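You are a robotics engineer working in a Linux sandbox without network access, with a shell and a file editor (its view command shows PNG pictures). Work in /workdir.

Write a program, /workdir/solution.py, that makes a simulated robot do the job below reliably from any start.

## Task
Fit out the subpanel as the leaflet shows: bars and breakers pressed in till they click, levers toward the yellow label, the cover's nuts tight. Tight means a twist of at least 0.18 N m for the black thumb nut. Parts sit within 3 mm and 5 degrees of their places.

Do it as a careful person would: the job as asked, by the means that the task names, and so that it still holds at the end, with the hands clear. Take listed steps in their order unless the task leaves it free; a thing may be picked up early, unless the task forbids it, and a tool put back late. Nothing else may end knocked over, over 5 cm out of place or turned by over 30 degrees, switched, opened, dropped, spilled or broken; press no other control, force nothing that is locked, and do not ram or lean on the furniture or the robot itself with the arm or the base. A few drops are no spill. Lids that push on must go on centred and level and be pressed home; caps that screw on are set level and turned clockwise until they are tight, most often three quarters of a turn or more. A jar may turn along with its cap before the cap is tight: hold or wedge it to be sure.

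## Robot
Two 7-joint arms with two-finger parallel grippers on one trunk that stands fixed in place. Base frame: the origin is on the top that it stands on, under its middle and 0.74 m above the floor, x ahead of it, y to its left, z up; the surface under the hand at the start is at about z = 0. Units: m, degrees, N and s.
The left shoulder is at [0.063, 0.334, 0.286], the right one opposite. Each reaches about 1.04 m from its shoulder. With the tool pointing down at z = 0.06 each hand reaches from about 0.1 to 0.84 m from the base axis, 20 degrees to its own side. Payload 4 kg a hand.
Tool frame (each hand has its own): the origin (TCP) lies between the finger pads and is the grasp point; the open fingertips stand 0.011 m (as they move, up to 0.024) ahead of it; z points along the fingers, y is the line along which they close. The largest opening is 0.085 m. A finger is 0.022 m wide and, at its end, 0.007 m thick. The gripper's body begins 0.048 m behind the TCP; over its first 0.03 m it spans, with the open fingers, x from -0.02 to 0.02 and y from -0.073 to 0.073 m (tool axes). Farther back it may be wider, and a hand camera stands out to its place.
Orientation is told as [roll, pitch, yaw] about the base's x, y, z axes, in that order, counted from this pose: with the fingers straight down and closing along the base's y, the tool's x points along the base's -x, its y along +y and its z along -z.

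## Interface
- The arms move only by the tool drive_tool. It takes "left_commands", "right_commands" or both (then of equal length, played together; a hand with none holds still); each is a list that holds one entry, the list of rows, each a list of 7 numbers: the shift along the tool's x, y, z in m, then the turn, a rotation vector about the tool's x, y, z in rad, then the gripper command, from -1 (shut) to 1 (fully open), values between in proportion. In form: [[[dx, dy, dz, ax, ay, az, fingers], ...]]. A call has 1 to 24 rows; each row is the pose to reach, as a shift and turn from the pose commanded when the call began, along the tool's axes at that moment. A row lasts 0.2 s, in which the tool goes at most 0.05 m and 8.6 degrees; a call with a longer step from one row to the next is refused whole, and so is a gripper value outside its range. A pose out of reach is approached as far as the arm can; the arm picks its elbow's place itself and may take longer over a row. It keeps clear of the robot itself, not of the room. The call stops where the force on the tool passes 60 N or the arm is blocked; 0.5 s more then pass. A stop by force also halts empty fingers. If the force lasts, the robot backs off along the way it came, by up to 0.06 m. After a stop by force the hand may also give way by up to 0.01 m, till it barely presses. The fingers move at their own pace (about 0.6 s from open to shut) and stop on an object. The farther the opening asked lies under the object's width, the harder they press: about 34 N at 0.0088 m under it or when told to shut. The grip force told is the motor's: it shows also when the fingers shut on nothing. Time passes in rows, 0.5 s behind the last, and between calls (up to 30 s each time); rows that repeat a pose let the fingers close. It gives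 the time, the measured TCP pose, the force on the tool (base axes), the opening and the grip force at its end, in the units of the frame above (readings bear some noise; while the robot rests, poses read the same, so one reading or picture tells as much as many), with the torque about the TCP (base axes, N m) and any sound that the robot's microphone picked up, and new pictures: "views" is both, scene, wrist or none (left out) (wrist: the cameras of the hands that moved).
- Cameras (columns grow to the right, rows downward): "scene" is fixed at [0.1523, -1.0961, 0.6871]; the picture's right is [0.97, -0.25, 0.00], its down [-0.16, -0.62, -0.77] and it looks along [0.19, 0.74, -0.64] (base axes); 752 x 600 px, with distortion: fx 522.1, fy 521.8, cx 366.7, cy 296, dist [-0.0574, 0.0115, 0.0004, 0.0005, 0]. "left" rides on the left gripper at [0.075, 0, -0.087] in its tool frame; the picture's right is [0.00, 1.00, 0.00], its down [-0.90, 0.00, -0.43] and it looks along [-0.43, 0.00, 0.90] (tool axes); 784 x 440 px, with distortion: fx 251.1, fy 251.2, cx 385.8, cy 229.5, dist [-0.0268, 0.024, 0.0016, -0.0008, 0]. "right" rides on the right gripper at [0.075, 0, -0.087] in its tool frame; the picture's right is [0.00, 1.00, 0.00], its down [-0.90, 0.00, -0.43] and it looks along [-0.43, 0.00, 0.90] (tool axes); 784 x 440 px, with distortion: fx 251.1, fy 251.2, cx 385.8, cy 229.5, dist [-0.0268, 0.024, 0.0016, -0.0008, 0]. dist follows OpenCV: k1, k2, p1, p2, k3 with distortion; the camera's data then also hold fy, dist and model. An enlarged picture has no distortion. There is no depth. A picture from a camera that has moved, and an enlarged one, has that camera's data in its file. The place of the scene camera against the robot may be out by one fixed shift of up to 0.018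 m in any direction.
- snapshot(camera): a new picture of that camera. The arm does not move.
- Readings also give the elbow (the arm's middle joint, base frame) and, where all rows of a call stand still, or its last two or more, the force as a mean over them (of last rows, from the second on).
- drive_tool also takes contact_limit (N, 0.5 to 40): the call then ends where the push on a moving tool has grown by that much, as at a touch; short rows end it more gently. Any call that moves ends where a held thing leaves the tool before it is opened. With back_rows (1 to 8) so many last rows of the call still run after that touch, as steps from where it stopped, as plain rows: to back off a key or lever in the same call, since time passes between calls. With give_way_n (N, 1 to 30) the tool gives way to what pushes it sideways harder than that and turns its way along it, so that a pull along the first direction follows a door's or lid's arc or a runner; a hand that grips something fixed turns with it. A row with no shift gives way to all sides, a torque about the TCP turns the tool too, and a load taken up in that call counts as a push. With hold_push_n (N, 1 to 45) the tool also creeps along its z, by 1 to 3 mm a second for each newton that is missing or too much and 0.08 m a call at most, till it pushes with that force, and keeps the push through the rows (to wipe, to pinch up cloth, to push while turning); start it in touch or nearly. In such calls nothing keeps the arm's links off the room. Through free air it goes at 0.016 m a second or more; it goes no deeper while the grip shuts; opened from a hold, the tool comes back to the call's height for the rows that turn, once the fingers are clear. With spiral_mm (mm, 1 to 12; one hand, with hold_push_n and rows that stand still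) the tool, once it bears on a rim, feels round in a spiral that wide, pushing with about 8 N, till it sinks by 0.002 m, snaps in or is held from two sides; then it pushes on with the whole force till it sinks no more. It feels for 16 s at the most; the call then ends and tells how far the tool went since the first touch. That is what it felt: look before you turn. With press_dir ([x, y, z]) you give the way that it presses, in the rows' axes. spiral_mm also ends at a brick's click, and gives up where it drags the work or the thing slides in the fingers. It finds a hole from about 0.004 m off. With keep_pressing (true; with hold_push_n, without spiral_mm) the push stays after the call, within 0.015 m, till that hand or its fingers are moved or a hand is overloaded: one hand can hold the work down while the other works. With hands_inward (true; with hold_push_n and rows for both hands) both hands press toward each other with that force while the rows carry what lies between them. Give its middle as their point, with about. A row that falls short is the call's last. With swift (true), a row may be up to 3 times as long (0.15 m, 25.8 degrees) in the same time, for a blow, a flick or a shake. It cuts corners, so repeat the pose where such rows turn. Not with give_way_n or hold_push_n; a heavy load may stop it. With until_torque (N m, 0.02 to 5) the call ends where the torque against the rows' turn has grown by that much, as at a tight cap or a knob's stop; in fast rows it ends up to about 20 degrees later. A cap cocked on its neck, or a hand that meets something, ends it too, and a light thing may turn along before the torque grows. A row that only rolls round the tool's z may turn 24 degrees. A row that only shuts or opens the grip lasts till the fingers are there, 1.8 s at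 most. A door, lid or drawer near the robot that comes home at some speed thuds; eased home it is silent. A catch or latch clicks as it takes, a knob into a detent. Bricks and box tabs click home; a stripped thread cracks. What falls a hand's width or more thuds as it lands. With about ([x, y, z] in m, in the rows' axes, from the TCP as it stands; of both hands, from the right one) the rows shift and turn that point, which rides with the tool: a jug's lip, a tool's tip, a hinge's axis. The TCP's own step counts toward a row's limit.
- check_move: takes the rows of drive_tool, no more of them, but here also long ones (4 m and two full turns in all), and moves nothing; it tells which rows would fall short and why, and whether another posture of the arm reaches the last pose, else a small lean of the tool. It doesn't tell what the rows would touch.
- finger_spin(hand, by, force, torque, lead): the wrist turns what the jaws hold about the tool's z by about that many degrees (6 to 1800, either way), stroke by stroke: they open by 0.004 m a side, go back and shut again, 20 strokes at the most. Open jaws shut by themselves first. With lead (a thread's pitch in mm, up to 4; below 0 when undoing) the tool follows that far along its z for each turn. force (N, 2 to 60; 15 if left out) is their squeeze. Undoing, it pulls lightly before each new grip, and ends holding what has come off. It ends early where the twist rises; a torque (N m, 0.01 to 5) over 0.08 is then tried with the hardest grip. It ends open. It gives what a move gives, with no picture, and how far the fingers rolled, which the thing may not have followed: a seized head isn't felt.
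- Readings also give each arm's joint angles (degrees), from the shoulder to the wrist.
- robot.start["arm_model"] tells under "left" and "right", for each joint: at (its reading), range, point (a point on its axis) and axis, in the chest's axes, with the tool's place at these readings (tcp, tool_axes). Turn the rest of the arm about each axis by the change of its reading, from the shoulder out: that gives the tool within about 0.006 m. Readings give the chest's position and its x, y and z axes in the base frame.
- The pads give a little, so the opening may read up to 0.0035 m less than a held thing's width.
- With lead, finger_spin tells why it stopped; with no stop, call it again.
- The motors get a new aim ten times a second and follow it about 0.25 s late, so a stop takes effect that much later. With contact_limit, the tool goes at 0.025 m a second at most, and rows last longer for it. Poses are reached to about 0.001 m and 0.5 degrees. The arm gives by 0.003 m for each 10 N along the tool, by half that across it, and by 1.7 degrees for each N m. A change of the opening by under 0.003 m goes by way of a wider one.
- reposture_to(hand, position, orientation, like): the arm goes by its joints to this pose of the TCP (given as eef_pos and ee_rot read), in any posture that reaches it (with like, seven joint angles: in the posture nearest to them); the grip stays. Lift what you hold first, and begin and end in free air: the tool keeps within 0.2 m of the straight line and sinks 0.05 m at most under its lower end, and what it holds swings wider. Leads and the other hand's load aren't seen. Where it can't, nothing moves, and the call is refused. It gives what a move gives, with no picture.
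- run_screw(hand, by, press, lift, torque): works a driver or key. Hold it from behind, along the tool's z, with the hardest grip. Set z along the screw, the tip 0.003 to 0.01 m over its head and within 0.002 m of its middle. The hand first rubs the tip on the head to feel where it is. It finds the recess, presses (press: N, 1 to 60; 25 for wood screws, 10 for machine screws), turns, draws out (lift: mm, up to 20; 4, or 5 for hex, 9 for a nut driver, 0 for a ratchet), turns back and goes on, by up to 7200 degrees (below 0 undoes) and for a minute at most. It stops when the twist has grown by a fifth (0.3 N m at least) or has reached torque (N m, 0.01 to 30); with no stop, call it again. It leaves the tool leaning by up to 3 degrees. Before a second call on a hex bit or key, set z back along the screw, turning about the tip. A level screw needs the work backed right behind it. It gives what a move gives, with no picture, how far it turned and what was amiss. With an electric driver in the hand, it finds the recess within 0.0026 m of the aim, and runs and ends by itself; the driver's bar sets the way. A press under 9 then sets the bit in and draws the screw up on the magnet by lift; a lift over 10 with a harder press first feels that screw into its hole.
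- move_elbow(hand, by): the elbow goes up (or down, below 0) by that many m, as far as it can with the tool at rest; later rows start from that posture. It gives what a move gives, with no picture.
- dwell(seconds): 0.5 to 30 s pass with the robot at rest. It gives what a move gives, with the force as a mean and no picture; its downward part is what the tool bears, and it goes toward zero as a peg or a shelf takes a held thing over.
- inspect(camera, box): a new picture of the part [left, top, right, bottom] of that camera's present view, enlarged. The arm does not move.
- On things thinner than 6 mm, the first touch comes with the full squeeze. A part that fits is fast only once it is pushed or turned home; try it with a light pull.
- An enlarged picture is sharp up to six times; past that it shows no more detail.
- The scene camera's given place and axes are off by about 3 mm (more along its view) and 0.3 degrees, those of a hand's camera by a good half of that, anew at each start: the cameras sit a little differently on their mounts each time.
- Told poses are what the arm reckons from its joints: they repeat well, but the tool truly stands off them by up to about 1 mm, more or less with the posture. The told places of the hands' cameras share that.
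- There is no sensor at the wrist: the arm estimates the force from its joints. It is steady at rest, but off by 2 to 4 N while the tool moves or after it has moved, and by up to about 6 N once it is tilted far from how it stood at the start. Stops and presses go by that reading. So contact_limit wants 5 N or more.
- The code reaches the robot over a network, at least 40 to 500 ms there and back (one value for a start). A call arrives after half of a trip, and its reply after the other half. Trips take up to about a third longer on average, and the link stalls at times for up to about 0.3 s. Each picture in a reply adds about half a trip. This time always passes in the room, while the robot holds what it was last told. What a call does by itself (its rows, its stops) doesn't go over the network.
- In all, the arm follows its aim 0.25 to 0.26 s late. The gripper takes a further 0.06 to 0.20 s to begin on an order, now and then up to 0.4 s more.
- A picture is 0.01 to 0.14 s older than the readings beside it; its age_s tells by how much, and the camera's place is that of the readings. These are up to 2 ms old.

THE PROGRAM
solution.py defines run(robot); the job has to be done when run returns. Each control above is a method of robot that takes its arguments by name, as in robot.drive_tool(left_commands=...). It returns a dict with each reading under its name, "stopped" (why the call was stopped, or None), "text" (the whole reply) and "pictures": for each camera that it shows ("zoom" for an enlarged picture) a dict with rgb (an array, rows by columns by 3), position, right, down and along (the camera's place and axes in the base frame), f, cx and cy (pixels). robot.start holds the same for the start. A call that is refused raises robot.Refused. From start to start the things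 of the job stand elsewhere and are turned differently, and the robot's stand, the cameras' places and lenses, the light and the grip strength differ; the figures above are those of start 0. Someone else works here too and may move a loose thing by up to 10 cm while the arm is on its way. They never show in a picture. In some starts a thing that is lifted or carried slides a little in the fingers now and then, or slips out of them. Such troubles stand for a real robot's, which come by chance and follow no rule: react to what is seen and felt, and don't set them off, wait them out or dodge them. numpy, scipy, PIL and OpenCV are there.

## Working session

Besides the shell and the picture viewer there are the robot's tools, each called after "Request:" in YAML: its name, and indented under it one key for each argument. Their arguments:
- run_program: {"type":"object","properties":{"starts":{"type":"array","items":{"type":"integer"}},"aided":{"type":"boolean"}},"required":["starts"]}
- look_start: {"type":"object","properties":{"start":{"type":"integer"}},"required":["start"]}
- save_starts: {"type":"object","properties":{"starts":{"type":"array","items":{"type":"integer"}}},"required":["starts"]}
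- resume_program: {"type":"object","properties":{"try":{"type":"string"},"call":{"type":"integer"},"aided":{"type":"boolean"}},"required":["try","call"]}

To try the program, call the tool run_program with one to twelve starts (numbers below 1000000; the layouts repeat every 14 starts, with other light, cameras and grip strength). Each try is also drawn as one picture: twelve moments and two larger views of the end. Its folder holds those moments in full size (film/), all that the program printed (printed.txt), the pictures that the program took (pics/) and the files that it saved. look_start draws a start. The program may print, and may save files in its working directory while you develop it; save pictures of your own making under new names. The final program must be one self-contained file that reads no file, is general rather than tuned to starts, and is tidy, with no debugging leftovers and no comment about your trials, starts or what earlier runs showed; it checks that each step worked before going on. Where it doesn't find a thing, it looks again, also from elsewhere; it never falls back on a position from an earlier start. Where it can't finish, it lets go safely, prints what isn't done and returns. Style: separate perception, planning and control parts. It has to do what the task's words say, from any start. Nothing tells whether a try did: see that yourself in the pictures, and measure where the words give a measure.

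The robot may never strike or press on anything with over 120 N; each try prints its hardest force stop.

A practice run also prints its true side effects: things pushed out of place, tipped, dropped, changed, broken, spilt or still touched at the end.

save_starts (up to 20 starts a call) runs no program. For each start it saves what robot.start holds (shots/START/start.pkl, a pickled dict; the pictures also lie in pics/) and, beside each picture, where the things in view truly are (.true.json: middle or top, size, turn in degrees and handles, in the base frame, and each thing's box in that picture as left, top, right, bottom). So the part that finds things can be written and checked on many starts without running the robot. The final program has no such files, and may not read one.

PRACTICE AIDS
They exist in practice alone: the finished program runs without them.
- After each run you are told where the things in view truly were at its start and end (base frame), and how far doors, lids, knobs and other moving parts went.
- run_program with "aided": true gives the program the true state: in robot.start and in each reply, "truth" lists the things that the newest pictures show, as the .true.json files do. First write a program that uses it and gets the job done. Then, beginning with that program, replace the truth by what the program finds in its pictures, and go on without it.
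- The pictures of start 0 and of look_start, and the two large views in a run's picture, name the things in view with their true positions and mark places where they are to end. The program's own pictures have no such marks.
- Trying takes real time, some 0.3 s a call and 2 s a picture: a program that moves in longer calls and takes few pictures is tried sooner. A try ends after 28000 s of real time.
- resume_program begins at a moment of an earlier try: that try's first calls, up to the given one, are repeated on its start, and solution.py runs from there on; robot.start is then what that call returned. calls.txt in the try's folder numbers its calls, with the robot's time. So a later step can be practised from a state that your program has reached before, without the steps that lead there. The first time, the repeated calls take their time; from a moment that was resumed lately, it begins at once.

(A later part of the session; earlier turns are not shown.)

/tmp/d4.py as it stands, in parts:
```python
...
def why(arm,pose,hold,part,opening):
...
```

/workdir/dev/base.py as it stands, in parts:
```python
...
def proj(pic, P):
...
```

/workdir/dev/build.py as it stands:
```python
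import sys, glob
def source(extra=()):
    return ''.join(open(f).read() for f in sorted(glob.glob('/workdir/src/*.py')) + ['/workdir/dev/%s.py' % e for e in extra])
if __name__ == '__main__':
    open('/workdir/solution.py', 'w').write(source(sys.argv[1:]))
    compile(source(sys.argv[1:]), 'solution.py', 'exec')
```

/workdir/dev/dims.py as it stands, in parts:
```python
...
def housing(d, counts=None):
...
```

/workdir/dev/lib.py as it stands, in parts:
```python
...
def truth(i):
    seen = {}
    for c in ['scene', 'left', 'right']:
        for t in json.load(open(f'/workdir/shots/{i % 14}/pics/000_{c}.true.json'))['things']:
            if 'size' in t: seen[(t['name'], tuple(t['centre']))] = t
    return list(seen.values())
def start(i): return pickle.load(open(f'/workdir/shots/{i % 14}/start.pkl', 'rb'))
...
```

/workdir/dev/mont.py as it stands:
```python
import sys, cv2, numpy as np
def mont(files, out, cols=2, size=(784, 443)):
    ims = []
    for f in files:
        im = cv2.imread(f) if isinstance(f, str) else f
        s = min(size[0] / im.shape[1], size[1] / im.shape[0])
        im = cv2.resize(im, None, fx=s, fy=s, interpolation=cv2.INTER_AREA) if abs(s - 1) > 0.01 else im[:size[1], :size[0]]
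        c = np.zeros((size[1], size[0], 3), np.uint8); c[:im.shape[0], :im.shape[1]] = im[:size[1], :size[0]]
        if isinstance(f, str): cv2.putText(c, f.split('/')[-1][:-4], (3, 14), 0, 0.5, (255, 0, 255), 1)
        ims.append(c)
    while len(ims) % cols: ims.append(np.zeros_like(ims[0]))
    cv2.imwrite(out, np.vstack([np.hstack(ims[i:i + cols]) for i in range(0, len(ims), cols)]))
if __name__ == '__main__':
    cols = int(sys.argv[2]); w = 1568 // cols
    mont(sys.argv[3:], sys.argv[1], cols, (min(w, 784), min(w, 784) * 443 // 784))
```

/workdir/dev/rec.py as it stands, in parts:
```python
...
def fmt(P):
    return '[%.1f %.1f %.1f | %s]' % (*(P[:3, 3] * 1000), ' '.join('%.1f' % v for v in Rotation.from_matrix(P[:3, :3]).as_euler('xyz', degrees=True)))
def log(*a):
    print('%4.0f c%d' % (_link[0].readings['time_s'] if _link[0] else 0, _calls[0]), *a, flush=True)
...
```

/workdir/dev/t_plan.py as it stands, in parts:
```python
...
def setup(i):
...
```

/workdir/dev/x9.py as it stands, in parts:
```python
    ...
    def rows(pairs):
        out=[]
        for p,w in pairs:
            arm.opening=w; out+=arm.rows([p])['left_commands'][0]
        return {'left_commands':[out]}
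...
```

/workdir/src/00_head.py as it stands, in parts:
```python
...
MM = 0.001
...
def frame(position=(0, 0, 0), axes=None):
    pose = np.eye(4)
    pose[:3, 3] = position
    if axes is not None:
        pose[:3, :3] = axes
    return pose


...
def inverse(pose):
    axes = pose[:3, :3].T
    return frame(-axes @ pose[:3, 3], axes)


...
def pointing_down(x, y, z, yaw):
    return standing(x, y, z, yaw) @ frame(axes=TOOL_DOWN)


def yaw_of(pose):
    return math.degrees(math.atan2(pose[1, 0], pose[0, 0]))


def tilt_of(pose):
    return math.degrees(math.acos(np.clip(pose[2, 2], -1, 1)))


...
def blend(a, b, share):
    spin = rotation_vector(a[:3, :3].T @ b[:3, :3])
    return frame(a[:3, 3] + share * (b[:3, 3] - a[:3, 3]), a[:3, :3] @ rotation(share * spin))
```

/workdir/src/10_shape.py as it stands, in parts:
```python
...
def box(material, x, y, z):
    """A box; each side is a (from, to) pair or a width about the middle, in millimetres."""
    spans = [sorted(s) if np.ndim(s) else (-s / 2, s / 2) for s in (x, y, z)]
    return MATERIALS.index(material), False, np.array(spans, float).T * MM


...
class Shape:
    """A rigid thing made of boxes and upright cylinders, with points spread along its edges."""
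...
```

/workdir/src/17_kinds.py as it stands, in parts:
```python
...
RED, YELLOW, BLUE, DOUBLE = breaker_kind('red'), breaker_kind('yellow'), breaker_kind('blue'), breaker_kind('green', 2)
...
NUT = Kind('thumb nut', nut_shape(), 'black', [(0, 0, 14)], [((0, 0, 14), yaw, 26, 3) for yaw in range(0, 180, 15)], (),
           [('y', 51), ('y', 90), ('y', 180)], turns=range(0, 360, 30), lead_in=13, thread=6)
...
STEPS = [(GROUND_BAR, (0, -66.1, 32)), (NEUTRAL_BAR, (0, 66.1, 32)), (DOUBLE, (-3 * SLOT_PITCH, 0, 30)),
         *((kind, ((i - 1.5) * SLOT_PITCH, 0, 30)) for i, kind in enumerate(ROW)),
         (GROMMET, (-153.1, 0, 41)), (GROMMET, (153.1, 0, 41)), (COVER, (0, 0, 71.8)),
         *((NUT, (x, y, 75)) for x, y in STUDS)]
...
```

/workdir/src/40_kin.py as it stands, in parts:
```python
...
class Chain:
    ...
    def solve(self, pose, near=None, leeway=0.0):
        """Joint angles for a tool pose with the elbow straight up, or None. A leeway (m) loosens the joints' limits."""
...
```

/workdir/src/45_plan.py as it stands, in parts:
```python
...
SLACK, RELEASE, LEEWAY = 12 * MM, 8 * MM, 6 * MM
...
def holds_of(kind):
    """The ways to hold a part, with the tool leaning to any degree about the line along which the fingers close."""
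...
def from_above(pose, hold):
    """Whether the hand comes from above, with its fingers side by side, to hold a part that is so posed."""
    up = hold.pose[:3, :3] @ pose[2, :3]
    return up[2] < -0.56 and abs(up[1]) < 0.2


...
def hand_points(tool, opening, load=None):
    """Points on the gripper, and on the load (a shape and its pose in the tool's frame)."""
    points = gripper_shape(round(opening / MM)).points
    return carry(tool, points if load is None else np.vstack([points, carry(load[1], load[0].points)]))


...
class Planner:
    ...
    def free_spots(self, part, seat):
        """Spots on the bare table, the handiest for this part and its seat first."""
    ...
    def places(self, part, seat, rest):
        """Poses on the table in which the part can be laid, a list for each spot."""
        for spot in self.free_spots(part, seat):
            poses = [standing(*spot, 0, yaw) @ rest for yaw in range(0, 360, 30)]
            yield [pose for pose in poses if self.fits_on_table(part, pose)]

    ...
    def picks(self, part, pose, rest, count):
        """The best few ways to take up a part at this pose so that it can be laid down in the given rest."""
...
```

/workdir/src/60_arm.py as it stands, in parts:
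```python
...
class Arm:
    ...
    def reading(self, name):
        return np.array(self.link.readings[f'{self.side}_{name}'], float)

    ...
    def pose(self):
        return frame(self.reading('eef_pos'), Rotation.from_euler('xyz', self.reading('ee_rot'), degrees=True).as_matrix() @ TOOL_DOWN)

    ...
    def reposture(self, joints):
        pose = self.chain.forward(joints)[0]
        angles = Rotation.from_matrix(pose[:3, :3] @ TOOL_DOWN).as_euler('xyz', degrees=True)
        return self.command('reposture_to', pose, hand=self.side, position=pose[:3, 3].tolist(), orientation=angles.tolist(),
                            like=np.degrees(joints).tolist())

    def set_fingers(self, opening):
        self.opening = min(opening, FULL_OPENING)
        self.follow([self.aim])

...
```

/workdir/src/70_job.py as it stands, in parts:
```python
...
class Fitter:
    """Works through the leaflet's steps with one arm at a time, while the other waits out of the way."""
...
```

```bash
cd /workdir; cut -c1-260 runs/018_start3/printed.txt | tail -40; ls runs/017_start3 | grep -v pkl; grep -n -i "housing" runs/017_start3/*.txt | grep -v "housing p" | head
```

```text
        thumb nut [188.6 608.8 1.7 | -0.0 0.0 14.6] 0.95 (3.8s)
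probe right ['[170.0 150.0 80.0 | -180.0 0.0 -90.0]', '[10.0 150.0 80.0 | -180.0 0.0 -90.0]'] 
    every row is in reach
probe right ['[170.0 0.0 80.0 | -180.0 0.0 -90.0]', '[10.0 0.0 80.0 | -180.0 0.0 -90.0]'] 
    right hand would fall short: row 13, 14, 15, 16 (row 13: the arm would meet the robot's body; short by 0.02 m and 0.0 degrees; no clear posture reaches the last pose from here)
probe right ['[240.0 330.0 80.0 | -180.0 0.0 -90.0]', '[80.0 330.0 80.0 | -180.0 0.0 -90.0]'] 
    right hand would fall short: row 11, 12, 13, 14, 15, 16 (row 11: the arm would meet the robot's body; short by 0.014 m and 0.0 degrees; no clear posture reaches the last pose from here)
probe right ['[360.0 -330.0 80.0 | -180.0 0.0 -90.0]', '[200.0 -330.0 80.0 | -180.0 0.0 -90.0]'] 
    right hand would fall short: row 13, 14, 15, 16 (row 13: joint 4 at its end (1 is at the shoulder); short by 0.018 m and 0.0 degrees; no clear posture reaches the last pose from here; it does with the tool turned by [0.0, 15.0, 0.0] degrees about the base 
probe right ['[170.0 150.0 80.0 | 180.0 0.0 90.0]', '[10.0 150.0 80.0 | 180.0 0.0 90.0]'] 
    every row is in reach
probe right ['[170.0 0.0 80.0 | 180.0 0.0 90.0]', '[10.0 0.0 80.0 | 180.0 0.0 90.0]'] 
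    right hand would fall short: row 13, 14, 15, 16 (row 13: the arm would meet the robot's body; short by 0.02 m and 0.0 degrees; no clear posture reaches the last pose from here)
probe right ['[240.0 330.0 80.0 | 180.0 0.0 90.0]', '[80.0 330.0 80.0 | 180.0 0.0 90.0]'] 
    right hand would fall short: row 11, 12, 13, 14, 15, 16 (row 11: the arm would meet the robot's body; short by 0.014 m and 0.0 degrees; no clear posture reaches the last pose from here)
probe right ['[360.0 -330.0 80.0 | 180.0 0.0 90.0]', '[200.0 -330.0 80.0 | 180.0 0.0 90.0]'] 
    right hand would fall short: row 13, 14, 15, 16 (row 13: joint 4 at its end (1 is at the shoulder); short by 0.018 m and 0.0 degrees; no clear posture reaches the last pose from here; it does with the tool turned by [0.0, 15.0, 0.0] degrees about the base 
  61 c25 == thumb nut ('left', '[188.6 608.8 1.7 | -0.0 0.0 14.6]', 'seat', 'hold 0 cost 21') 
  88 c38 calib p9 [345.4 220.8 -0.1 | -0.0 0.0 89.4] 0.93 fix [-0.2 -0.5  0.7] [ 0.04 -0.09 -0.06] 
  88 c38 label -1.00 
  88 c38 == thumb nut ('left', '[188.6 608.8 1.7 | -0.0 0.0 14.6]', 'seat', 'hold 0 cost 12') 
  96 c42    resting p10 [188.9 609.2 2.7 | 0.0 0.0 9.2] d [0.3 0.3 1.0 | 0.0 -0.0 -5.4] 0.93 
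 103 c45    resting p11 [189.1 609.2 2.9 | 0.0 -0.0 3.8] d [0.2 -0.1 0.2 | 0.0 -0.0 -5.4] 0.89 
 113 c51    picked w 25.9 (26.0) off [-0.8 0.0 -0.4 | 0.0 0.0 0.0] 
 118 c54    held p12 [0.6 0.1 0.2 | -0.0 0.3 -0.0] 0.86 
 118 c54    housing p12 [-0.0 0.8 -0.8 | -0.0 0.1 0.0] 0.91 
 124 c59    held p13 [-0.3 -0.2 -0.1 | 0.0 -0.2 0.0] 0.81 
 124 c59    housing p13 [-0.2 0.1 0.5 | -0.0 0.0 -0.1] 0.86 
 129 c62      drive_tool 8 stopped: stopped in row 9 (left hand): the force on the tool changed by as much | heard: None | F [-1.3, -1.6, -0.6] z 114.5 w 25.9 
 130 c63      drive_tool 16 stopped: stopped in row 6 (left hand): the force on the tool changed by as much | heard: None | F [-1.3, 0.6, 1.0] z 114.4 w 25.7 
 130 c63    press True at [0.1 -0.5 5.9 | -0.1 -0.0 0.0] 
 132 c64 [274.4 355.6 114.4 | 179.9 0.1 14.4] [-14.  10.  -8. 142.   2.  28. -10.] F[-0.6 -0.6  0.7] T[ 0.2  -0.02  0.07] w34.0 g0 el [0.1259 0.3521 0.7011]
sign 1.0
 138 c69 back [273.7 356.2 114.7 | 179.7 -0.2 124.4] [ 49.  15.  68. 144. -27.  32. -83.] F[ 0.9 -1.4  1.2] T[0.32 0.06 0.07] w35.9 g0 el [0.1428 0.248  0.6898]
 139 c70 shut [273.2 355.9 114.7 | 179.8 -0.1 124.4] [ 49.  15.  68. 144. -27.  32. -83.] F[-1.  -3.6  0.4] T[ 0.27  0.1  -0.04] w25.9 g16 el [0.1428 0.248  0.6898]
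 140 c71      drive_tool  stopped: stopped in row 2 (left hand): the torque grew by the amount asked; the | heard: None | F [1.1, -0.5, -0.6] z 114.6 w 25.9 
 140 c71 fwd  [273.4 356.0 114.6 | 180.0 -0.4 103.1] [ 37.  11.  51. 144. -17.  30. -74.] F[ 1.1 -0.5 -0.6] T[0.12 0.12 0.01] w25.9 g15 el [0.1351 0.2829 0.697 ]
 165 c73 [273.5 355.8 113.2 | -179.9 0.7 -76.6] [-28.  11. -24. 142.  11.  28.  70.] F[-1.4  1.   0.4] T[-0.25 -0.32  0.13] w38.9 g0 el [0.1261 0.371  0.6991]
 166 c75    housing p14 [0.3 0.2 -0.3 | 0.0 0.0 0.1] 0.80 
 166 c75    in seat p14 [0.0 0.0 5.5 | -0.0 0.0 -0.0] 
calls.txt
film
film.png
pics
printed.txt
solution.py
runs/017_start3/printed.txt:1:  39 c23 housing [345.9 220.9 0.1 | 0.0 -0.1 89.4] 0.96 (4.0s)
```

```bash
cd /workdir; cat > dev/x10.py <<'E'

def probe(arm, *targets, n=8, quiet=False):
    poses=[]; a=arm.aim
    for t in targets:
        poses+=[blend(a,t,(i+1)/n) for i in range(n)]; a=t
    r=arm.link.robot.check_move(**arm.rows(poses))
    return r['text'][:330].replace('\n',' ; ')
def jl(arm): return '%s %s F%s T%s w%.1f g%.0f el %s' % (fmt(arm.pose), np.degrees(arm.joints).round(), arm.reading('force'), arm.reading('ft_torque'), arm.width/MM, arm.reading('finger_force'), arm.reading('elbow'))
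def run(robot):
    f=Fitter(robot); L,R=f.arms
    R.reposture(f.planner.parking[R]); log(jl(R))
    L.reposture(L.chain.solve(pointing_down(0.30,-0.2,0.25,180))); log(jl(L))
    L.set_fingers(0.036)
    stud=(0.1603,-0.3123)
    for park in [(0.17,-0.67,0.30,60),(0.08,-0.85,0.35,60)]:
        R.reposture(R.chain.solve(pointing_down(*park))); log(jl(R))
        for yaw in range(60,301,20):
            t=pointing_down(0.28,-0.29,0.2,yaw)
            q=L.chain.solve(t)
            if q is None: print(yaw,'noik'); continue
            L.reposture(q)
            print(yaw, round(yaw_of(t)), np.degrees(L.joints).round(), probe(L, pointing_down(0.26,-0.295,0.115,yaw), pointing_down(*stud,0.115,yaw), n=12))
E
python3 dev/build.py rec x10
```

```text
(no output)
```

Request:
run_program:
  starts: [4]

```text
start 4: the program ran to its end; ended at 75 s after 49 calls; force stops 0; side effects: none; picture: runs/020_start4/film.png
truly, at the start (base frame, m): subpanel housing middle [0.297, -0.243, 0.044], turned 178.0 degrees; cable grommet middle [0.088, 0.218, 0.015], turned 24.0 degrees; cable grommet middle [0.219, 0.214, 0.019], turned -42.0 degrees; subpanel cover middle [0.294, -0.594, 0.015], turned 9.0 degrees; green double breaker middle [0.265, 0.335, 0.033], turned -176.0 degrees; red breaker middle [0.348, 0.315, 0.033], turned 72.0 degrees; yellow breaker middle [0.113, -0.047, 0.033], turned 32.0 degrees; blue breaker middle [0.451, 0.082, 0.037], turned 35.0 degrees; red breaker middle [0.3, 0.133, 0.037], turned 29.0 degrees; blue breaker middle [0.116, 0.108, 0.033], turned 172.0 degrees; yellow breaker middle [0.425, 0.217, 0.037], turned -59.0 degrees; white neutral bar middle [0.269, -0.397, 0.012], turned -170.0 degrees; green ground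 bar middle [0.307, 0.045, 0.016], turned 180.0 degrees; black thumb nut middle [0.178, 0.124, 0.015], turned -86.0 degrees; black thumb nut middle [0.487, -0.021, 0.011], turned -38.0 degrees; brown cover tray middle [0.294, -0.594, 0.007], turned -81.0 degrees
truly, at the end (base frame, m): subpanel housing middle [0.297, -0.243, 0.044], turned 178.0 degrees; cable grommet middle [0.088, 0.218, 0.015], turned 24.0 degrees; cable grommet middle [0.219, 0.214, 0.019], turned -42.0 degrees; subpanel cover middle [0.294, -0.594, 0.015], turned 9.0 degrees; green double breaker middle [0.265, 0.335, 0.033], turned -176.0 degrees; red breaker middle [0.348, 0.315, 0.033], turned 72.0 degrees; yellow breaker middle [0.113, -0.047, 0.033], turned 32.0 degrees; blue breaker middle [0.451, 0.082, 0.037], turned 35.0 degrees; red breaker middle [0.3, 0.133, 0.037], turned 29.0 degrees; blue breaker middle [0.116, 0.108, 0.033], turned 172.0 degrees; yellow breaker middle [0.425, 0.217, 0.037], turned -59.0 degrees; white neutral bar middle [0.269, -0.397, 0.012], turned -170.0 degrees; green ground bar middle [0.307, 0.045, 0.016], turned 180.0 degrees; black thumb nut middle [0.178, 0.124, 0.015], turned -86.0 degrees; black thumb nut middle [0.487, -0.021, 0.011], turned -38.0 degrees; brown cover tray middle [0.294, -0.594, 0.007], turned -81.0 degrees
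turned by [-9.0, 12.0, 0.0] degrees about the base axes)
100 -80 [70. 55. -1. 39.  1. 87. 10.] left hand would fall short: row 22, 23, 24 (row 22: the arm would meet the robot's body; short by 0.006 m and 0.0 degrees; no clear posture reaches the last pose from here; it does with the tool turned by [-25.0, 17.0, 0.0] degrees about the base axes)
120 -60 [ 70.  55.  -0.  38.   0.  87. -10.] left hand would fall short: row 22, 23, 24 (row 22: the arm would meet the robot's body; short by 0.006 m and 0.0 degrees; no clear posture reaches the last pose from here; it does with the tool turned by [-29.0, 8.0, 0.0] degrees about the base axes)
140 -40 [ 70.  55.   0.  38.  -0.  87. -30.] left hand would fall short: row 24 (row 24: the arm would meet the other arm; short by 0.006 m and 0.0 degrees; no clear posture reaches the last pose from here; it does with the tool turned by [-11.0, 10.0, 0.0] degrees about the base axes)
160 -20 [ 70.  55.   0.  39.  -0.  87. -50.] left hand would fall short: row 23, 24 (row 23: the arm would meet the other arm; short by 0.003 m and 0.0 degrees; no clear posture reaches the last pose from here; it does with the tool turned by [-14.0, 5.0, 0.0] degrees about the base axes)
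180 0 [ 70.  55.   0.  39.  -0.  86. -70.] left hand would fall short: row 23, 24 (row 23: the arm would meet the robot's body; short by 0.005 m and 0.0 degrees; no clear posture reaches the last pose from here; it does with the tool turned by [-11.0, 11.0, 0.0] degrees about the base axes)
200 20 [ 71.  55.   1.  39.  -1.  86. -90.] left hand would fall short: row 23, 24 (row 23: the arm would meet the robot's body; short by 0.005 m and 0.0 degrees; no clear posture reaches the last pose from here; it does with the tool turned by [-14.0, 6.0, 0.0] degrees about the base axes)
220 40 [  71.   54.    2.   39.   -2.   86. -110.] left hand would fall short: row 23, 24 (row 23: the arm would meet the robot's body; short by 0.003 m and 0.0 degrees; no clear posture reaches the last pose from here; it does with the tool turned by [-10.0, 11.0, 0.0] degrees about the base axes)
240 60 [  71.   55.    1.   38.   -1.   87. -130.] every row is in reach
260 80 [  71.   55.    2.   39.   -1.   87. -150.] left hand would fall short: row 22, 23, 24 (row 22: the arm would meet the robot's body; short by 0.004 m and 0.0 degrees; no clear posture reaches the last pose from here; it does with the tool turned by [-9.0, 12.0, 0.0] degrees about the base axes)
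280 noik
300 noik
```

```bash
cd /workdir; cut -c1-250 runs/020_start4/printed.txt
```

```text
   5 c1 [169.7 -669.9 300.0 | -179.9 0.2 -120.2] [-70.   8.   3. 100.  -1.  73. -47.] F[ 1.3 -0.4 -1.7] T[0.29 0.2  0.15] w85.3 g0 el [ 0.0741 -0.3861  0.7032]
  17 c2 [300.4 -199.2 249.8 | 179.9 0.2 -0.1] [ 66.  40.   1.  59.  -1.  81. -65.] F[-0.7  1.5  0.1] T[-0.02 -0.21 -0.05] w85.3 g0 el [0.1752 0.0848 0.608 ]
  19 c4 [169.9 -669.9 300.0 | -179.9 0.2 -120.2] [-70.   8.   3. 100.  -1.  73. -47.] F[ 0.7 -1.8 -2.2] T[0.31 0.11 0.07] w85.3 g0 el [ 0.0749 -0.3859  0.7028]
60 -120 [70. 55. -1. 38.  1. 87. 49.] left hand would fall short: row 21, 22, 23, 24 (row 21: the arm would meet the other arm; short by 0.01 m and 0.0 degrees; no clear posture reaches the last pose from here; it does with the tool turned by [-4.0, 
80 -100 [71. 55.  2. 38. -2. 87. 30.] left hand would fall short: row 22, 23, 24 (row 22: the arm would meet the robot's body; short by 0.004 m and 0.0 degrees; no clear posture reaches the last pose from here; it does with the tool turned by [-9.0, 
100 -80 [70. 55.  0. 38. -0. 87. 10.] left hand would fall short: row 22, 23, 24 (row 22: the arm would meet the robot's body; short by 0.006 m and 0.0 degrees; no clear posture reaches the last pose from here; it does with the tool turned by [-25.0,
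120 -60 [ 70.  55.   1.  38.  -1.  87. -10.] left hand would fall short: row 22, 23, 24 (row 22: the arm would meet the robot's body; short by 0.006 m and 0.0 degrees; no clear posture reaches the last pose from here; it does with the tool turned by 
140 -40 [ 71.  55.   1.  39.  -1.  86. -30.] left hand would fall short: row 24 (row 24: the arm would meet the other arm; short by 0.006 m and 0.0 degrees; no clear posture reaches the last pose from here; it does with the tool turned by [-11.0, 10.
160 -20 [ 71.  55.   2.  39.  -2.  86. -50.] left hand would fall short: row 23, 24 (row 23: the arm would meet the other arm; short by 0.003 m and 0.0 degrees; no clear posture reaches the last pose from here; it does with the tool turned by [-14.0,
180 0 [ 70.  55.   0.  39.  -0.  86. -70.] left hand would fall short: row 23, 24 (row 23: the arm would meet the robot's body; short by 0.005 m and 0.0 degrees; no clear posture reaches the last pose from here; it does with the tool turned by [-11.0
200 20 [ 71.  55.   1.  39.  -1.  86. -90.] left hand would fall short: row 23, 24 (row 23: the arm would meet the robot's body; short by 0.005 m and 0.0 degrees; no clear posture reaches the last pose from here; it does with the tool turned by [-14.
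220 40 [  71.   55.    1.   39.   -1.   86. -110.] left hand would fall short: row 23, 24 (row 23: the arm would meet the robot's body; short by 0.003 m and 0.0 degrees; no clear posture reaches the last pose from here; it does with the tool turned b
240 60 [  71.   55.    2.   39.   -1.   86. -130.] left hand would fall short: row 24 (row 24: the arm would meet the other arm; short by 0.003 m and 0.0 degrees; no clear posture reaches the last pose from here; it does with the tool turned by [-13.
260 80 [  71.   55.    2.   39.   -2.   86. -150.] left hand would fall short: row 22, 23, 24 (row 22: the arm would meet the robot's body; short by 0.004 m and 0.0 degrees; no clear posture reaches the last pose from here; it does with the tool turn
280 noik
300 noik
  46 c16 [79.4 -850.2 350.1 | -179.9 0.2 -120.2] [-86.  29.   3.  59.  -2.  92. -31.] F[ 1.2  0.8 -1.3] T[-0.06  0.13  0.04] w85.3 g0 el [ 0.068 -0.537  0.652]
60 -120 [70. 55. -2. 39.  2. 86. 49.] left hand would fall short: row 20, 21, 22, 23, 24 (row 20: the arm would meet the other arm; short by 0.003 m and 0.0 degrees; no clear posture reaches the last pose from here; it does with the tool turned by [-
80 -100 [71. 55.  1. 39. -1. 87. 30.] left hand would fall short: row 22, 23, 24 (row 22: the arm would meet the robot's body; short by 0.004 m and 0.0 degrees; no clear posture reaches the last pose from here; it does with the tool turned by [-9.0, 
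100 -80 [70. 55. -1. 39.  1. 87. 10.] left hand would fall short: row 22, 23, 24 (row 22: the arm would meet the robot's body; short by 0.006 m and 0.0 degrees; no clear posture reaches the last pose from here; it does with the tool turned by [-25.0,
120 -60 [ 70.  55.  -0.  38.   0.  87. -10.] left hand would fall short: row 22, 23, 24 (row 22: the arm would meet the robot's body; short by 0.006 m and 0.0 degrees; no clear posture reaches the last pose from here; it does with the tool turned by 
140 -40 [ 70.  55.   0.  38.  -0.  87. -30.] left hand would fall short: row 24 (row 24: the arm would meet the other arm; short by 0.006 m and 0.0 degrees; no clear posture reaches the last pose from here; it does with the tool turned by [-11.0, 10.
160 -20 [ 70.  55.   0.  39.  -0.  87. -50.] left hand would fall short: row 23, 24 (row 23: the arm would meet the other arm; short by 0.003 m and 0.0 degrees; no clear posture reaches the last pose from here; it does with the tool turned by [-14.0,
180 0 [ 70.  55.   0.  39.  -0.  86. -70.] left hand would fall short: row 23, 24 (row 23: the arm would meet the robot's body; short by 0.005 m and 0.0 degrees; no clear posture reaches the last pose from here; it does with the tool turned by [-11.0
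200 20 [ 71.  55.   1.  39.  -1.  86. -90.] left hand would fall short: row 23, 24 (row 23: the arm would meet the robot's body; short by 0.005 m and 0.0 degrees; no clear posture reaches the last pose from here; it does with the tool turned by [-14.
220 40 [  71.   54.    2.   39.   -2.   86. -110.] left hand would fall short: row 23, 24 (row 23: the arm would meet the robot's body; short by 0.003 m and 0.0 degrees; no clear posture reaches the last pose from here; it does with the tool turned b
240 60 [  71.   55.    1.   38.   -1.   87. -130.] every row is in reach
260 80 [  71.   55.    2.   39.   -1.   87. -150.] left hand would fall short: row 22, 23, 24 (row 22: the arm would meet the robot's body; short by 0.004 m and 0.0 degrees; no clear posture reaches the last pose from here; it does with the tool turn
280 noik
300 noik
```

View /workdir/runs/020_start4/film.png

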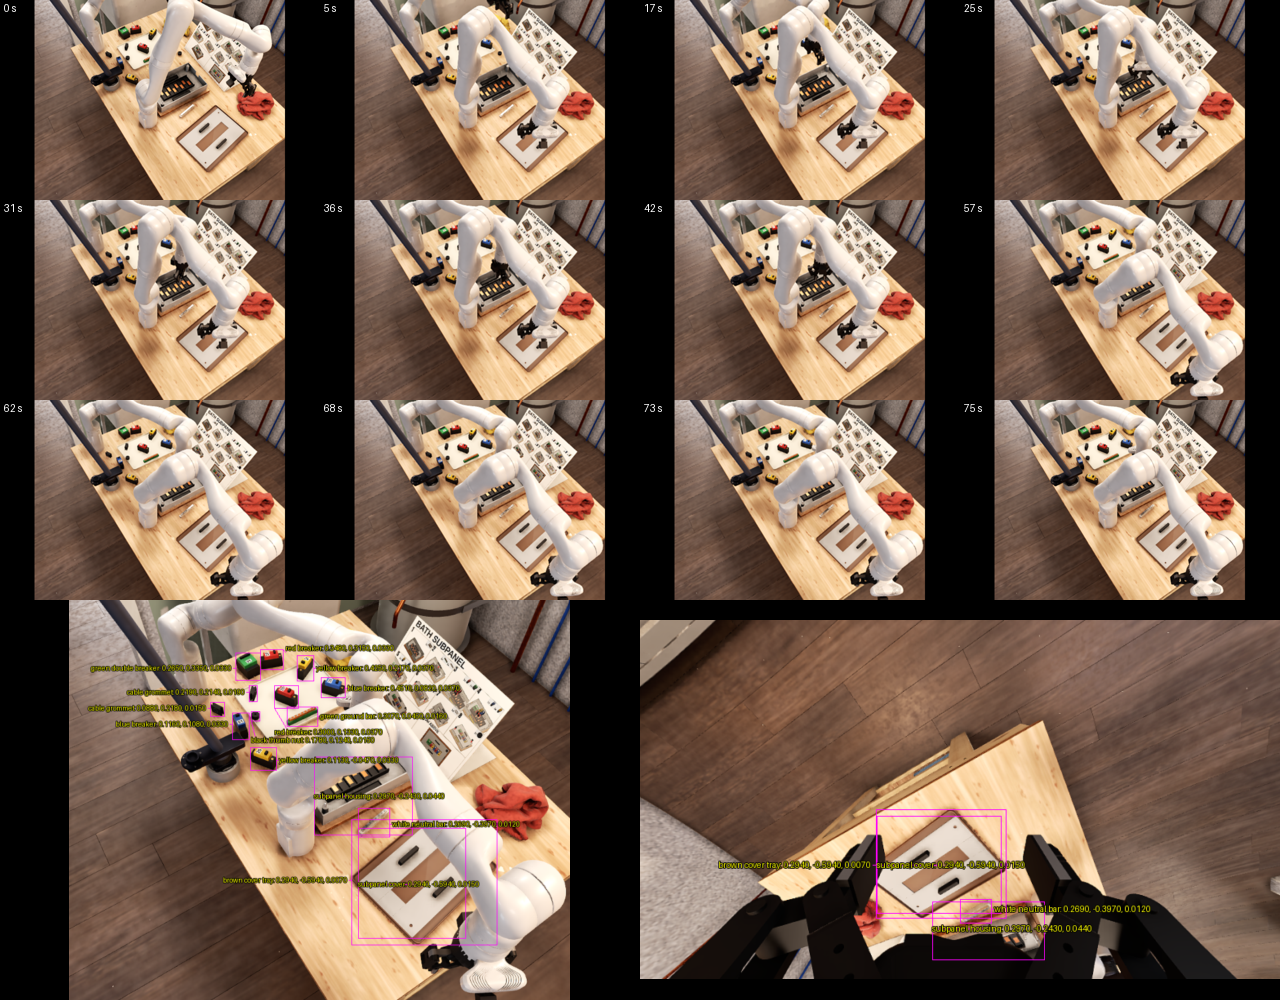

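```bash
cd /workdir/dev; cat > /tmp/d5.py <<'E'
exec(open('/tmp/d4.py').read().split("print(f.arms[0]")[0])
part=[p for p in f.table.parts if p.kind is YELLOW and p.pose[0,3]<0.2][0]
pk=pl.picks(part,part.pose,part.kind.rests[0],3)
print([(p.arm.side,p.hold.cost,round(p.cost),fmt(part.pose@inverse(p.hold.pose))) for p in pk])
seat=frame(np.array(STEPS[8][1])*MM)
print(np.array(pl.free_spots(part,seat)).round(3).tolist())
print([len(p) for p in pl.places(part,seat,part.kind.rests[0])])
m,f=setup(2); pl=f.planner
part=[p for p in f.table.parts if p.kind is NUT and tilt_of(p.pose)>30][0]
print(fmt(part.pose), fmt(f.table.housing.pose), [t for t in truth(2) if t.get('tilt',0)>30])
rests=NUT.rests
for r in rests: print(fmt(r), r[2, :3] @ part.pose[2, :3] + 2 * r[2, 2] * part.pose[2, 2] - r[2, 2] ** 2, len(pl.picks(part,part.pose,r,3)))
for h in [h for h in holds_of(NUT) if from_above(part.pose,h)][::6]:
    print(h.cost, fmt(part.pose@inverse(h.pose)), why(f.arms[0],part.pose,h,part,h.width+SLACK)[:30], '%.1f'%(hand_points(part.pose@inverse(h.pose),h.width+SLACK)[:,2].min()/MM))
E
OMP_NUM_THREADS=1 python3 -W ignore /tmp/d5.py
```

```text
[]
[[0.14, -0.072], [0.194, -0.063], [0.248, -0.072], [0.113, -0.027], [0.302, -0.072], [0.275, -0.027], [0.356, -0.072], [0.086, -0.081], [0.167, -0.018], [0.104, 0.027], [0.221, -0.018], [0.302, -0.396], [0.41, -0.072], [0.356, -0.396], [0.329, -0.027], [0.464, -0.081], [0.41, -0.396], [0.275, -0.441], [0.383, -0.027], [0.329, -0.441], [0.464, -0.405], [0.437, -0.027], [0.491, -0.036], [0.248, -0.396], [0.5, -0.117]]
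[4, 12, 6, 12, 6, 12, 6, 2, 8, 3, 6, 0, 6, 0, 8, 4, 0, 0, 6, 2, 4, 0, 0, 0, 0]
[384.9 336.9 13.1 | 16.00 90.00 0.00] [347.0 179.0 0.0 | 0.00 0.00 -170.00] [{'name': 'black thumb nut', 'centre': [0.395, 0.334, 0.013], 'size': [0.027, 0.026, 0.021], 'yaw': -16.0, 'tilt': 90, 'foot_top_z': [-0.005, 0.031], 'box': [593, 169, 605, 189]}]
[0.0 0.0 0.0 | 0.00 0.00 0.00] -0.9999999999999998 0
[-8.2 0.0 5.4 | 0.00 51.00 0.00] 0.3811018068658506 0
[-10.5 0.0 13.1 | -0.00 90.00 0.00] 1.0 0
[-0.0 0.0 21.0 | 180.00 0.00 180.00] -1.0 0
7.5 [414.4 328.4 25.9 | -180.00 -52.50 164.00] d 0.604 gap -5.9  | [   7.   6 3.2
10.5 [410.7 329.5 29.7 | 180.00 -37.50 164.00] d 0.539 gap -2.3  | [   5.   5 4.8
12.5 [418.2 327.3 28.9 | -180.00 -52.50 164.00] d 0.607 gap -5.8  | [   7.   6 6.2
14.0 [416.1 328.0 31.5 | -180.00 -45.00 164.00] d 0.576 gap -3.8  | [   6.   6 7.5
15.0 [420.1 326.8 30.4 | -180.00 -52.50 164.00] d 0.609 gap -7.1  | [   7.   6 7.7
16.5 [401.0 332.3 33.9 | -180.00 -7.50 164.00] d 0.388 gap -1.3  | [   1.   3 9.7
17.5 [404.2 331.4 35.8 | 180.00 -15.00 164.00] d 0.429 gap -1.5  | [   3.   4 10.8
18.5 [407.9 330.3 37.1 | -180.00 -22.50 164.00] d 0.469 gap -1.8  | [   4.   4 11.7
19.5 [412.1 329.1 37.8 | 180.00 -30.00 164.00] d 0.508 gap -1.9  | [   5.   4 12.4
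21.0 [393.1 334.5 33.4 | 180.00 15.00 164.00] d 0.265 gap -1.9  | [  -6.   3 8.4
23.5 [392.5 334.7 35.8 | 180.00 15.00 164.00] d 0.265 gap -1.6  | [  -6.   3 10.8
25.5 [386.1 336.6 29.7 | -180.00 37.50 164.00] d 0.159 gap 2.2 noik 4.8
27.0 [384.1 337.1 27.9 | -180.00 45.00 164.00] d 0.139 gap 2.5 noik 3.9
29.0 [385.9 336.6 35.6 | 180.00 30.00 164.00] d 0.188 gap 4.2 noik 10.2
32.0 [380.7 338.1 31.5 | -180.00 45.00 164.00] d 0.136 gap 2.9 noik 7.5
```

```bash
cd /workdir/dev; cat > /tmp/d5.py <<'E'
exec(open('/tmp/d4.py').read().split("print(f.arms[0]")[0])
part=[p for p in f.table.parts if p.kind is YELLOW and p.pose[0,3]<0.2][0]
for h in [h for h in holds_of(YELLOW) if from_above(part.pose,h) and h.cost<6 and h.width<0.06 and abs(h.cost*2%3)!=1.0][:40]:
  if (part.pose@inverse(h.pose))[2,3]>0.04:
    print(h.cost, '%.0f'%(h.width/MM), fmt(part.pose@inverse(h.pose)), re.sub(r'\[.*?\]|links-things \d+|hand-own \d+','',why(f.arms[0],part.pose,h,part,h.width+SLACK)))
E
OMP_NUM_THREADS=1 python3 -W ignore /tmp/d5.py; python3 - <<'E'
import cv2
im=cv2.imread('/workdir/shots/4/pics/000_scene.png')[130:330,130:400]
a=cv2.resize(im,None,fx=3,fy=3,interpolation=cv2.INTER_CUBIC)
im=cv2.imread('/workdir/shots/2/pics/000_scene.png')[150:350,480:750]
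b=cv2.resize(im,None,fx=3,fy=3,interpolation=cv2.INTER_CUBIC)
cv2.imwrite('/tmp/a.png',cv2.hconcat([a,b]))
E
```

```text
0.0 50 [113.0 -47.0 62.2 | -180.00 0.00 -148.00] d 0.393 gap 39.0  |  lim 26 hand-other -19  links-other 57  |  lim 35 hand-other 23  links-other 77 
0.0 50 [113.0 -47.0 62.2 | 180.00 0.00 32.00] d 0.393 gap 39.0  |  lim 26 hand-other -21  links-other 57  |  lim 35 hand-other 23  links-other 77 
1.0 24 [113.0 -47.0 56.1 | 180.00 0.00 -58.00] d 0.392 gap 33.1  |  lim 26 hand-other 13  links-other 56  |  lim 35 hand-other 23  links-other 77 
1.0 24 [113.0 -47.0 56.1 | 180.00 0.00 122.00] d 0.392 gap 33.1  |  lim 13 hand-other 6  links-other 56  |  lim 13 hand-other 23  links-other 77 
1.5 50 [111.4 -48.0 62.1 | -180.00 7.50 -148.00] d 0.412 gap 37.3  |  lim 30 hand-other -23  links-other 45  |  lim 38 hand-other 23  links-other 63 
1.5 50 [111.4 -48.0 62.1 | 180.00 -7.50 32.00] d 0.412 gap 37.3  |  lim 30 hand-other -25  links-other 45  |  lim 38 hand-other 23  links-other 63 
1.5 50 [114.6 -46.0 62.1 | -180.00 -7.50 -148.00] d 0.377 gap 41.1  |  lim 23 hand-other -15  links-other 71  |  lim 33 hand-other 23  links-other 92 
1.5 50 [114.6 -46.0 62.1 | 180.00 7.50 32.00] d 0.377 gap 41.1  |  lim 23 hand-other -16  links-other 71  |  lim 33 hand-other 23  links-other 92 
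2.5 50 [113.0 -47.0 64.7 | -180.00 0.00 -148.00] d 0.394 gap 40.0  |  lim 26 hand-other -19  links-other 57  |  lim 36 hand-other 23  links-other 78 
2.5 50 [113.0 -47.0 64.7 | 180.00 0.00 32.00] d 0.394 gap 40.0  |  lim 26 hand-other -20  links-other 57  |  lim 36 hand-other 23  links-other 78 
2.5 24 [114.0 -48.6 56.0 | 180.00 7.50 -58.00] d 0.429 gap 31.7  |  lim 33 hand-other 15  links-other 73  |  lim 42 hand-other 23  links-other 93 
2.5 24 [114.0 -48.6 56.0 | -180.00 -7.50 122.00] d 0.429 gap 31.7  |  lim 7 hand-other 15  links-other 73  |  lim 9 hand-other 23  links-other 93 
2.5 24 [112.0 -45.4 56.0 | 180.00 -7.50 -58.00] d 0.354 gap 31.7  |  lim 19 hand-other 6  links-other 40  |  lim 28 hand-other 23  links-other 61 
2.5 24 [112.0 -45.4 56.0 | 180.00 7.50 122.00] d 0.354 gap 31.7  |  lim 19 hand-other -4  links-other 40  |  lim 19 hand-other 17  links-other 61 
4.0 50 [111.2 -48.2 64.5 | -180.00 7.50 -148.00] d 0.412 gap 38.1  |  lim 30 hand-other -22  links-other 45  |  lim 39 hand-other 23  links-other 63 
4.0 50 [111.2 -48.2 64.5 | 180.00 -7.50 32.00] d 0.412 gap 38.1  |  lim 30 hand-other -25  links-other 45  |  lim 39 hand-other 23  links-other 63 
4.0 50 [114.8 -45.8 64.5 | -180.00 -7.50 -148.00] d 0.378 gap 42.2  |  lim 23 hand-other -14  links-other 71  |  lim 33 hand-other 23  links-other 92 
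4.0 50 [114.8 -45.8 64.5 | 180.00 7.50 32.00] d 0.378 gap 42.2  |  lim 23 hand-other -15  links-other 71  |  lim 33 hand-other 23  links-other 92 
4.0 24 [114.9 -50.1 55.6 | 180.00 15.00 -58.00] d 0.466 gap 30.5  |  lim 41 hand-other 15  links-other 84  |  lim 40 hand-other 23  links-other 109 
4.0 24 [114.9 -50.1 55.6 | 180.00 -15.00 122.00] d 0.466 gap 30.5  |  lim 4 hand-other 15  links-other 84  |  lim 6 hand-other 23  links-other 109 
4.0 24 [111.1 -43.9 55.6 | 180.00 -15.00 -58.00] d 0.317 gap 30.5  |  lim 12 hand-other -2  links-other 25  |  lim 21 hand-other 23  links-other 47 
4.0 24 [111.1 -43.9 55.6 | 180.00 15.00 122.00] d 0.317 gap 30.5  |  lim 12 hand-other -6  links-other 25  |  lim 21 hand-other 12  links-other 47 
5.5 50 [109.3 -49.3 64.1 | -180.00 15.00 -148.00] d 0.433 gap 36.8  |  lim 34 hand-other -25  links-other 23  |  lim 42 hand-other 23  links-other 36 
5.5 50 [109.3 -49.3 64.1 | 180.00 -15.00 32.00] d 0.433 gap 36.8  |  lim 30 hand-other -28  links-other 23  |  lim 38 hand-other 23  links-other 36 
5.5 50 [116.7 -44.7 64.1 | -180.00 -15.00 -148.00] d 0.365 gap 43.3  |  lim 21 hand-other -10  links-other 80  |  lim 30 hand-other 23  links-other 108 
5.5 50 [116.7 -44.7 64.1 | 180.00 15.00 32.00] d 0.365 gap 43.3  |  lim 21 hand-other -10  links-other 80  |  lim 30 hand-other 23  links-other 108 
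5.5 24 [115.9 -51.6 55.0 | 180.00 22.50 -58.00] d 0.502 gap 19.2  |  lim 48 hand-other 15  links-other 94  |  lim 32 hand-other 23  links-other 116 
5.5 24 [115.9 -51.6 55.0 | 180.00 -22.50 122.00] d 0.502 gap 29.5  |  lim 2 hand-other 15  links-other 94  |  lim 4 hand-other 23  links-other 116 
5.5 24 [110.1 -42.4 55.0 | 180.00 -22.50 -58.00] d 0.281 gap 29.5  |  lim 5 hand-other -11  links-other 13  |  lim 15 hand-other 23  links-other 34 
5.5 24 [110.1 -42.4 55.0 | 180.00 22.50 122.00] d 0.281 gap 29.5  |  lim 5 hand-other -8  links-other 13  |  lim 15 hand-other 10  links-other 34 
```

View /tmp/a.png

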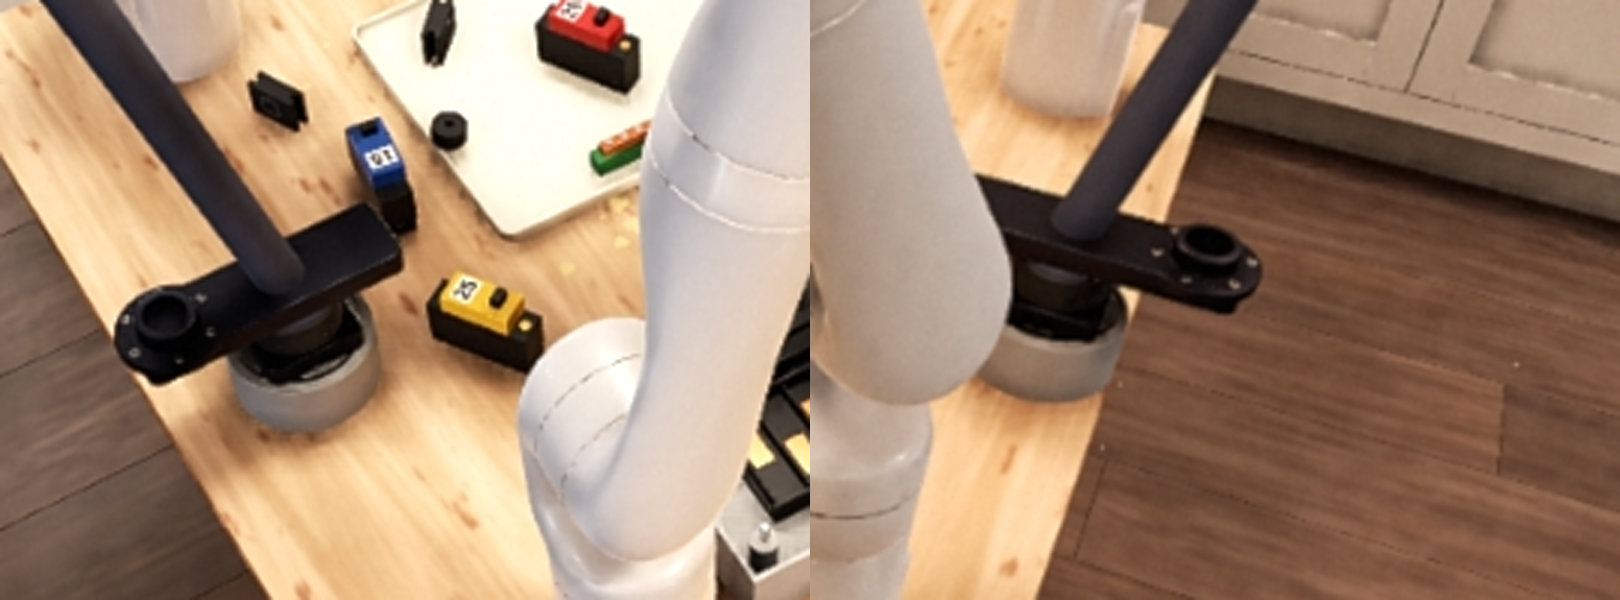

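```bash
cd /workdir/dev; cat > /tmp/d6.py <<'E'
import sys; sys.path.insert(0,'/workdir/dev')
from lib import *
ims=[]
B=Shape([box('red',(-60,75),50,(82,102))])
def boxdraw(im,proj):
    c=proj(B.corners)
    for a,b in itertools.combinations(range(8),2):
        if bin(a^b).count('1')==1: cv2.line(im,tuple(c[a].round().astype(int)),tuple(c[b].round().astype(int)),(0,255,0),1,cv2.LINE_AA)
for i in (0,3,4,5,10,13):
    d=start(i)['pictures']['scene']; R=np.array([d['right'],d['down'],d['along']]); t=-R@np.array(d['position'])
    K=np.array([[d['f'],0,d['cx']],[0,d['fy'],d['cy']],[0,0,1]])
    pr=lambda p: cv2.projectPoints(np.array(p,float),cv2.Rodrigues(R)[0],t,K,np.array(d['dist']))[0][:,0]
    c=pr([(0.03,0,0.07)])[0].round().astype(int); x0,y0=max(c[0]-70,0),max(c[1]-55,0)
    im=np.zeros((110,140,3),np.uint8); cr=d['rgb'][y0:y0+110,x0:x0+140,::-1]; im[:cr.shape[0],:cr.shape[1]]=cr
    im=cv2.resize((255*(im/255)**0.6).astype(np.uint8),None,fx=3.5,fy=3.5,interpolation=cv2.INTER_CUBIC)
    boxdraw(im,lambda p:(pr(p)-(x0,y0)+0.5)*3.5-0.5); ims.append(im)
cv2.imwrite('/tmp/a.png',cv2.vconcat([cv2.hconcat(ims[:3]),cv2.hconcat(ims[3:])]))
E
python3 -W ignore /tmp/d6.py
```

```text
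(no output)
```

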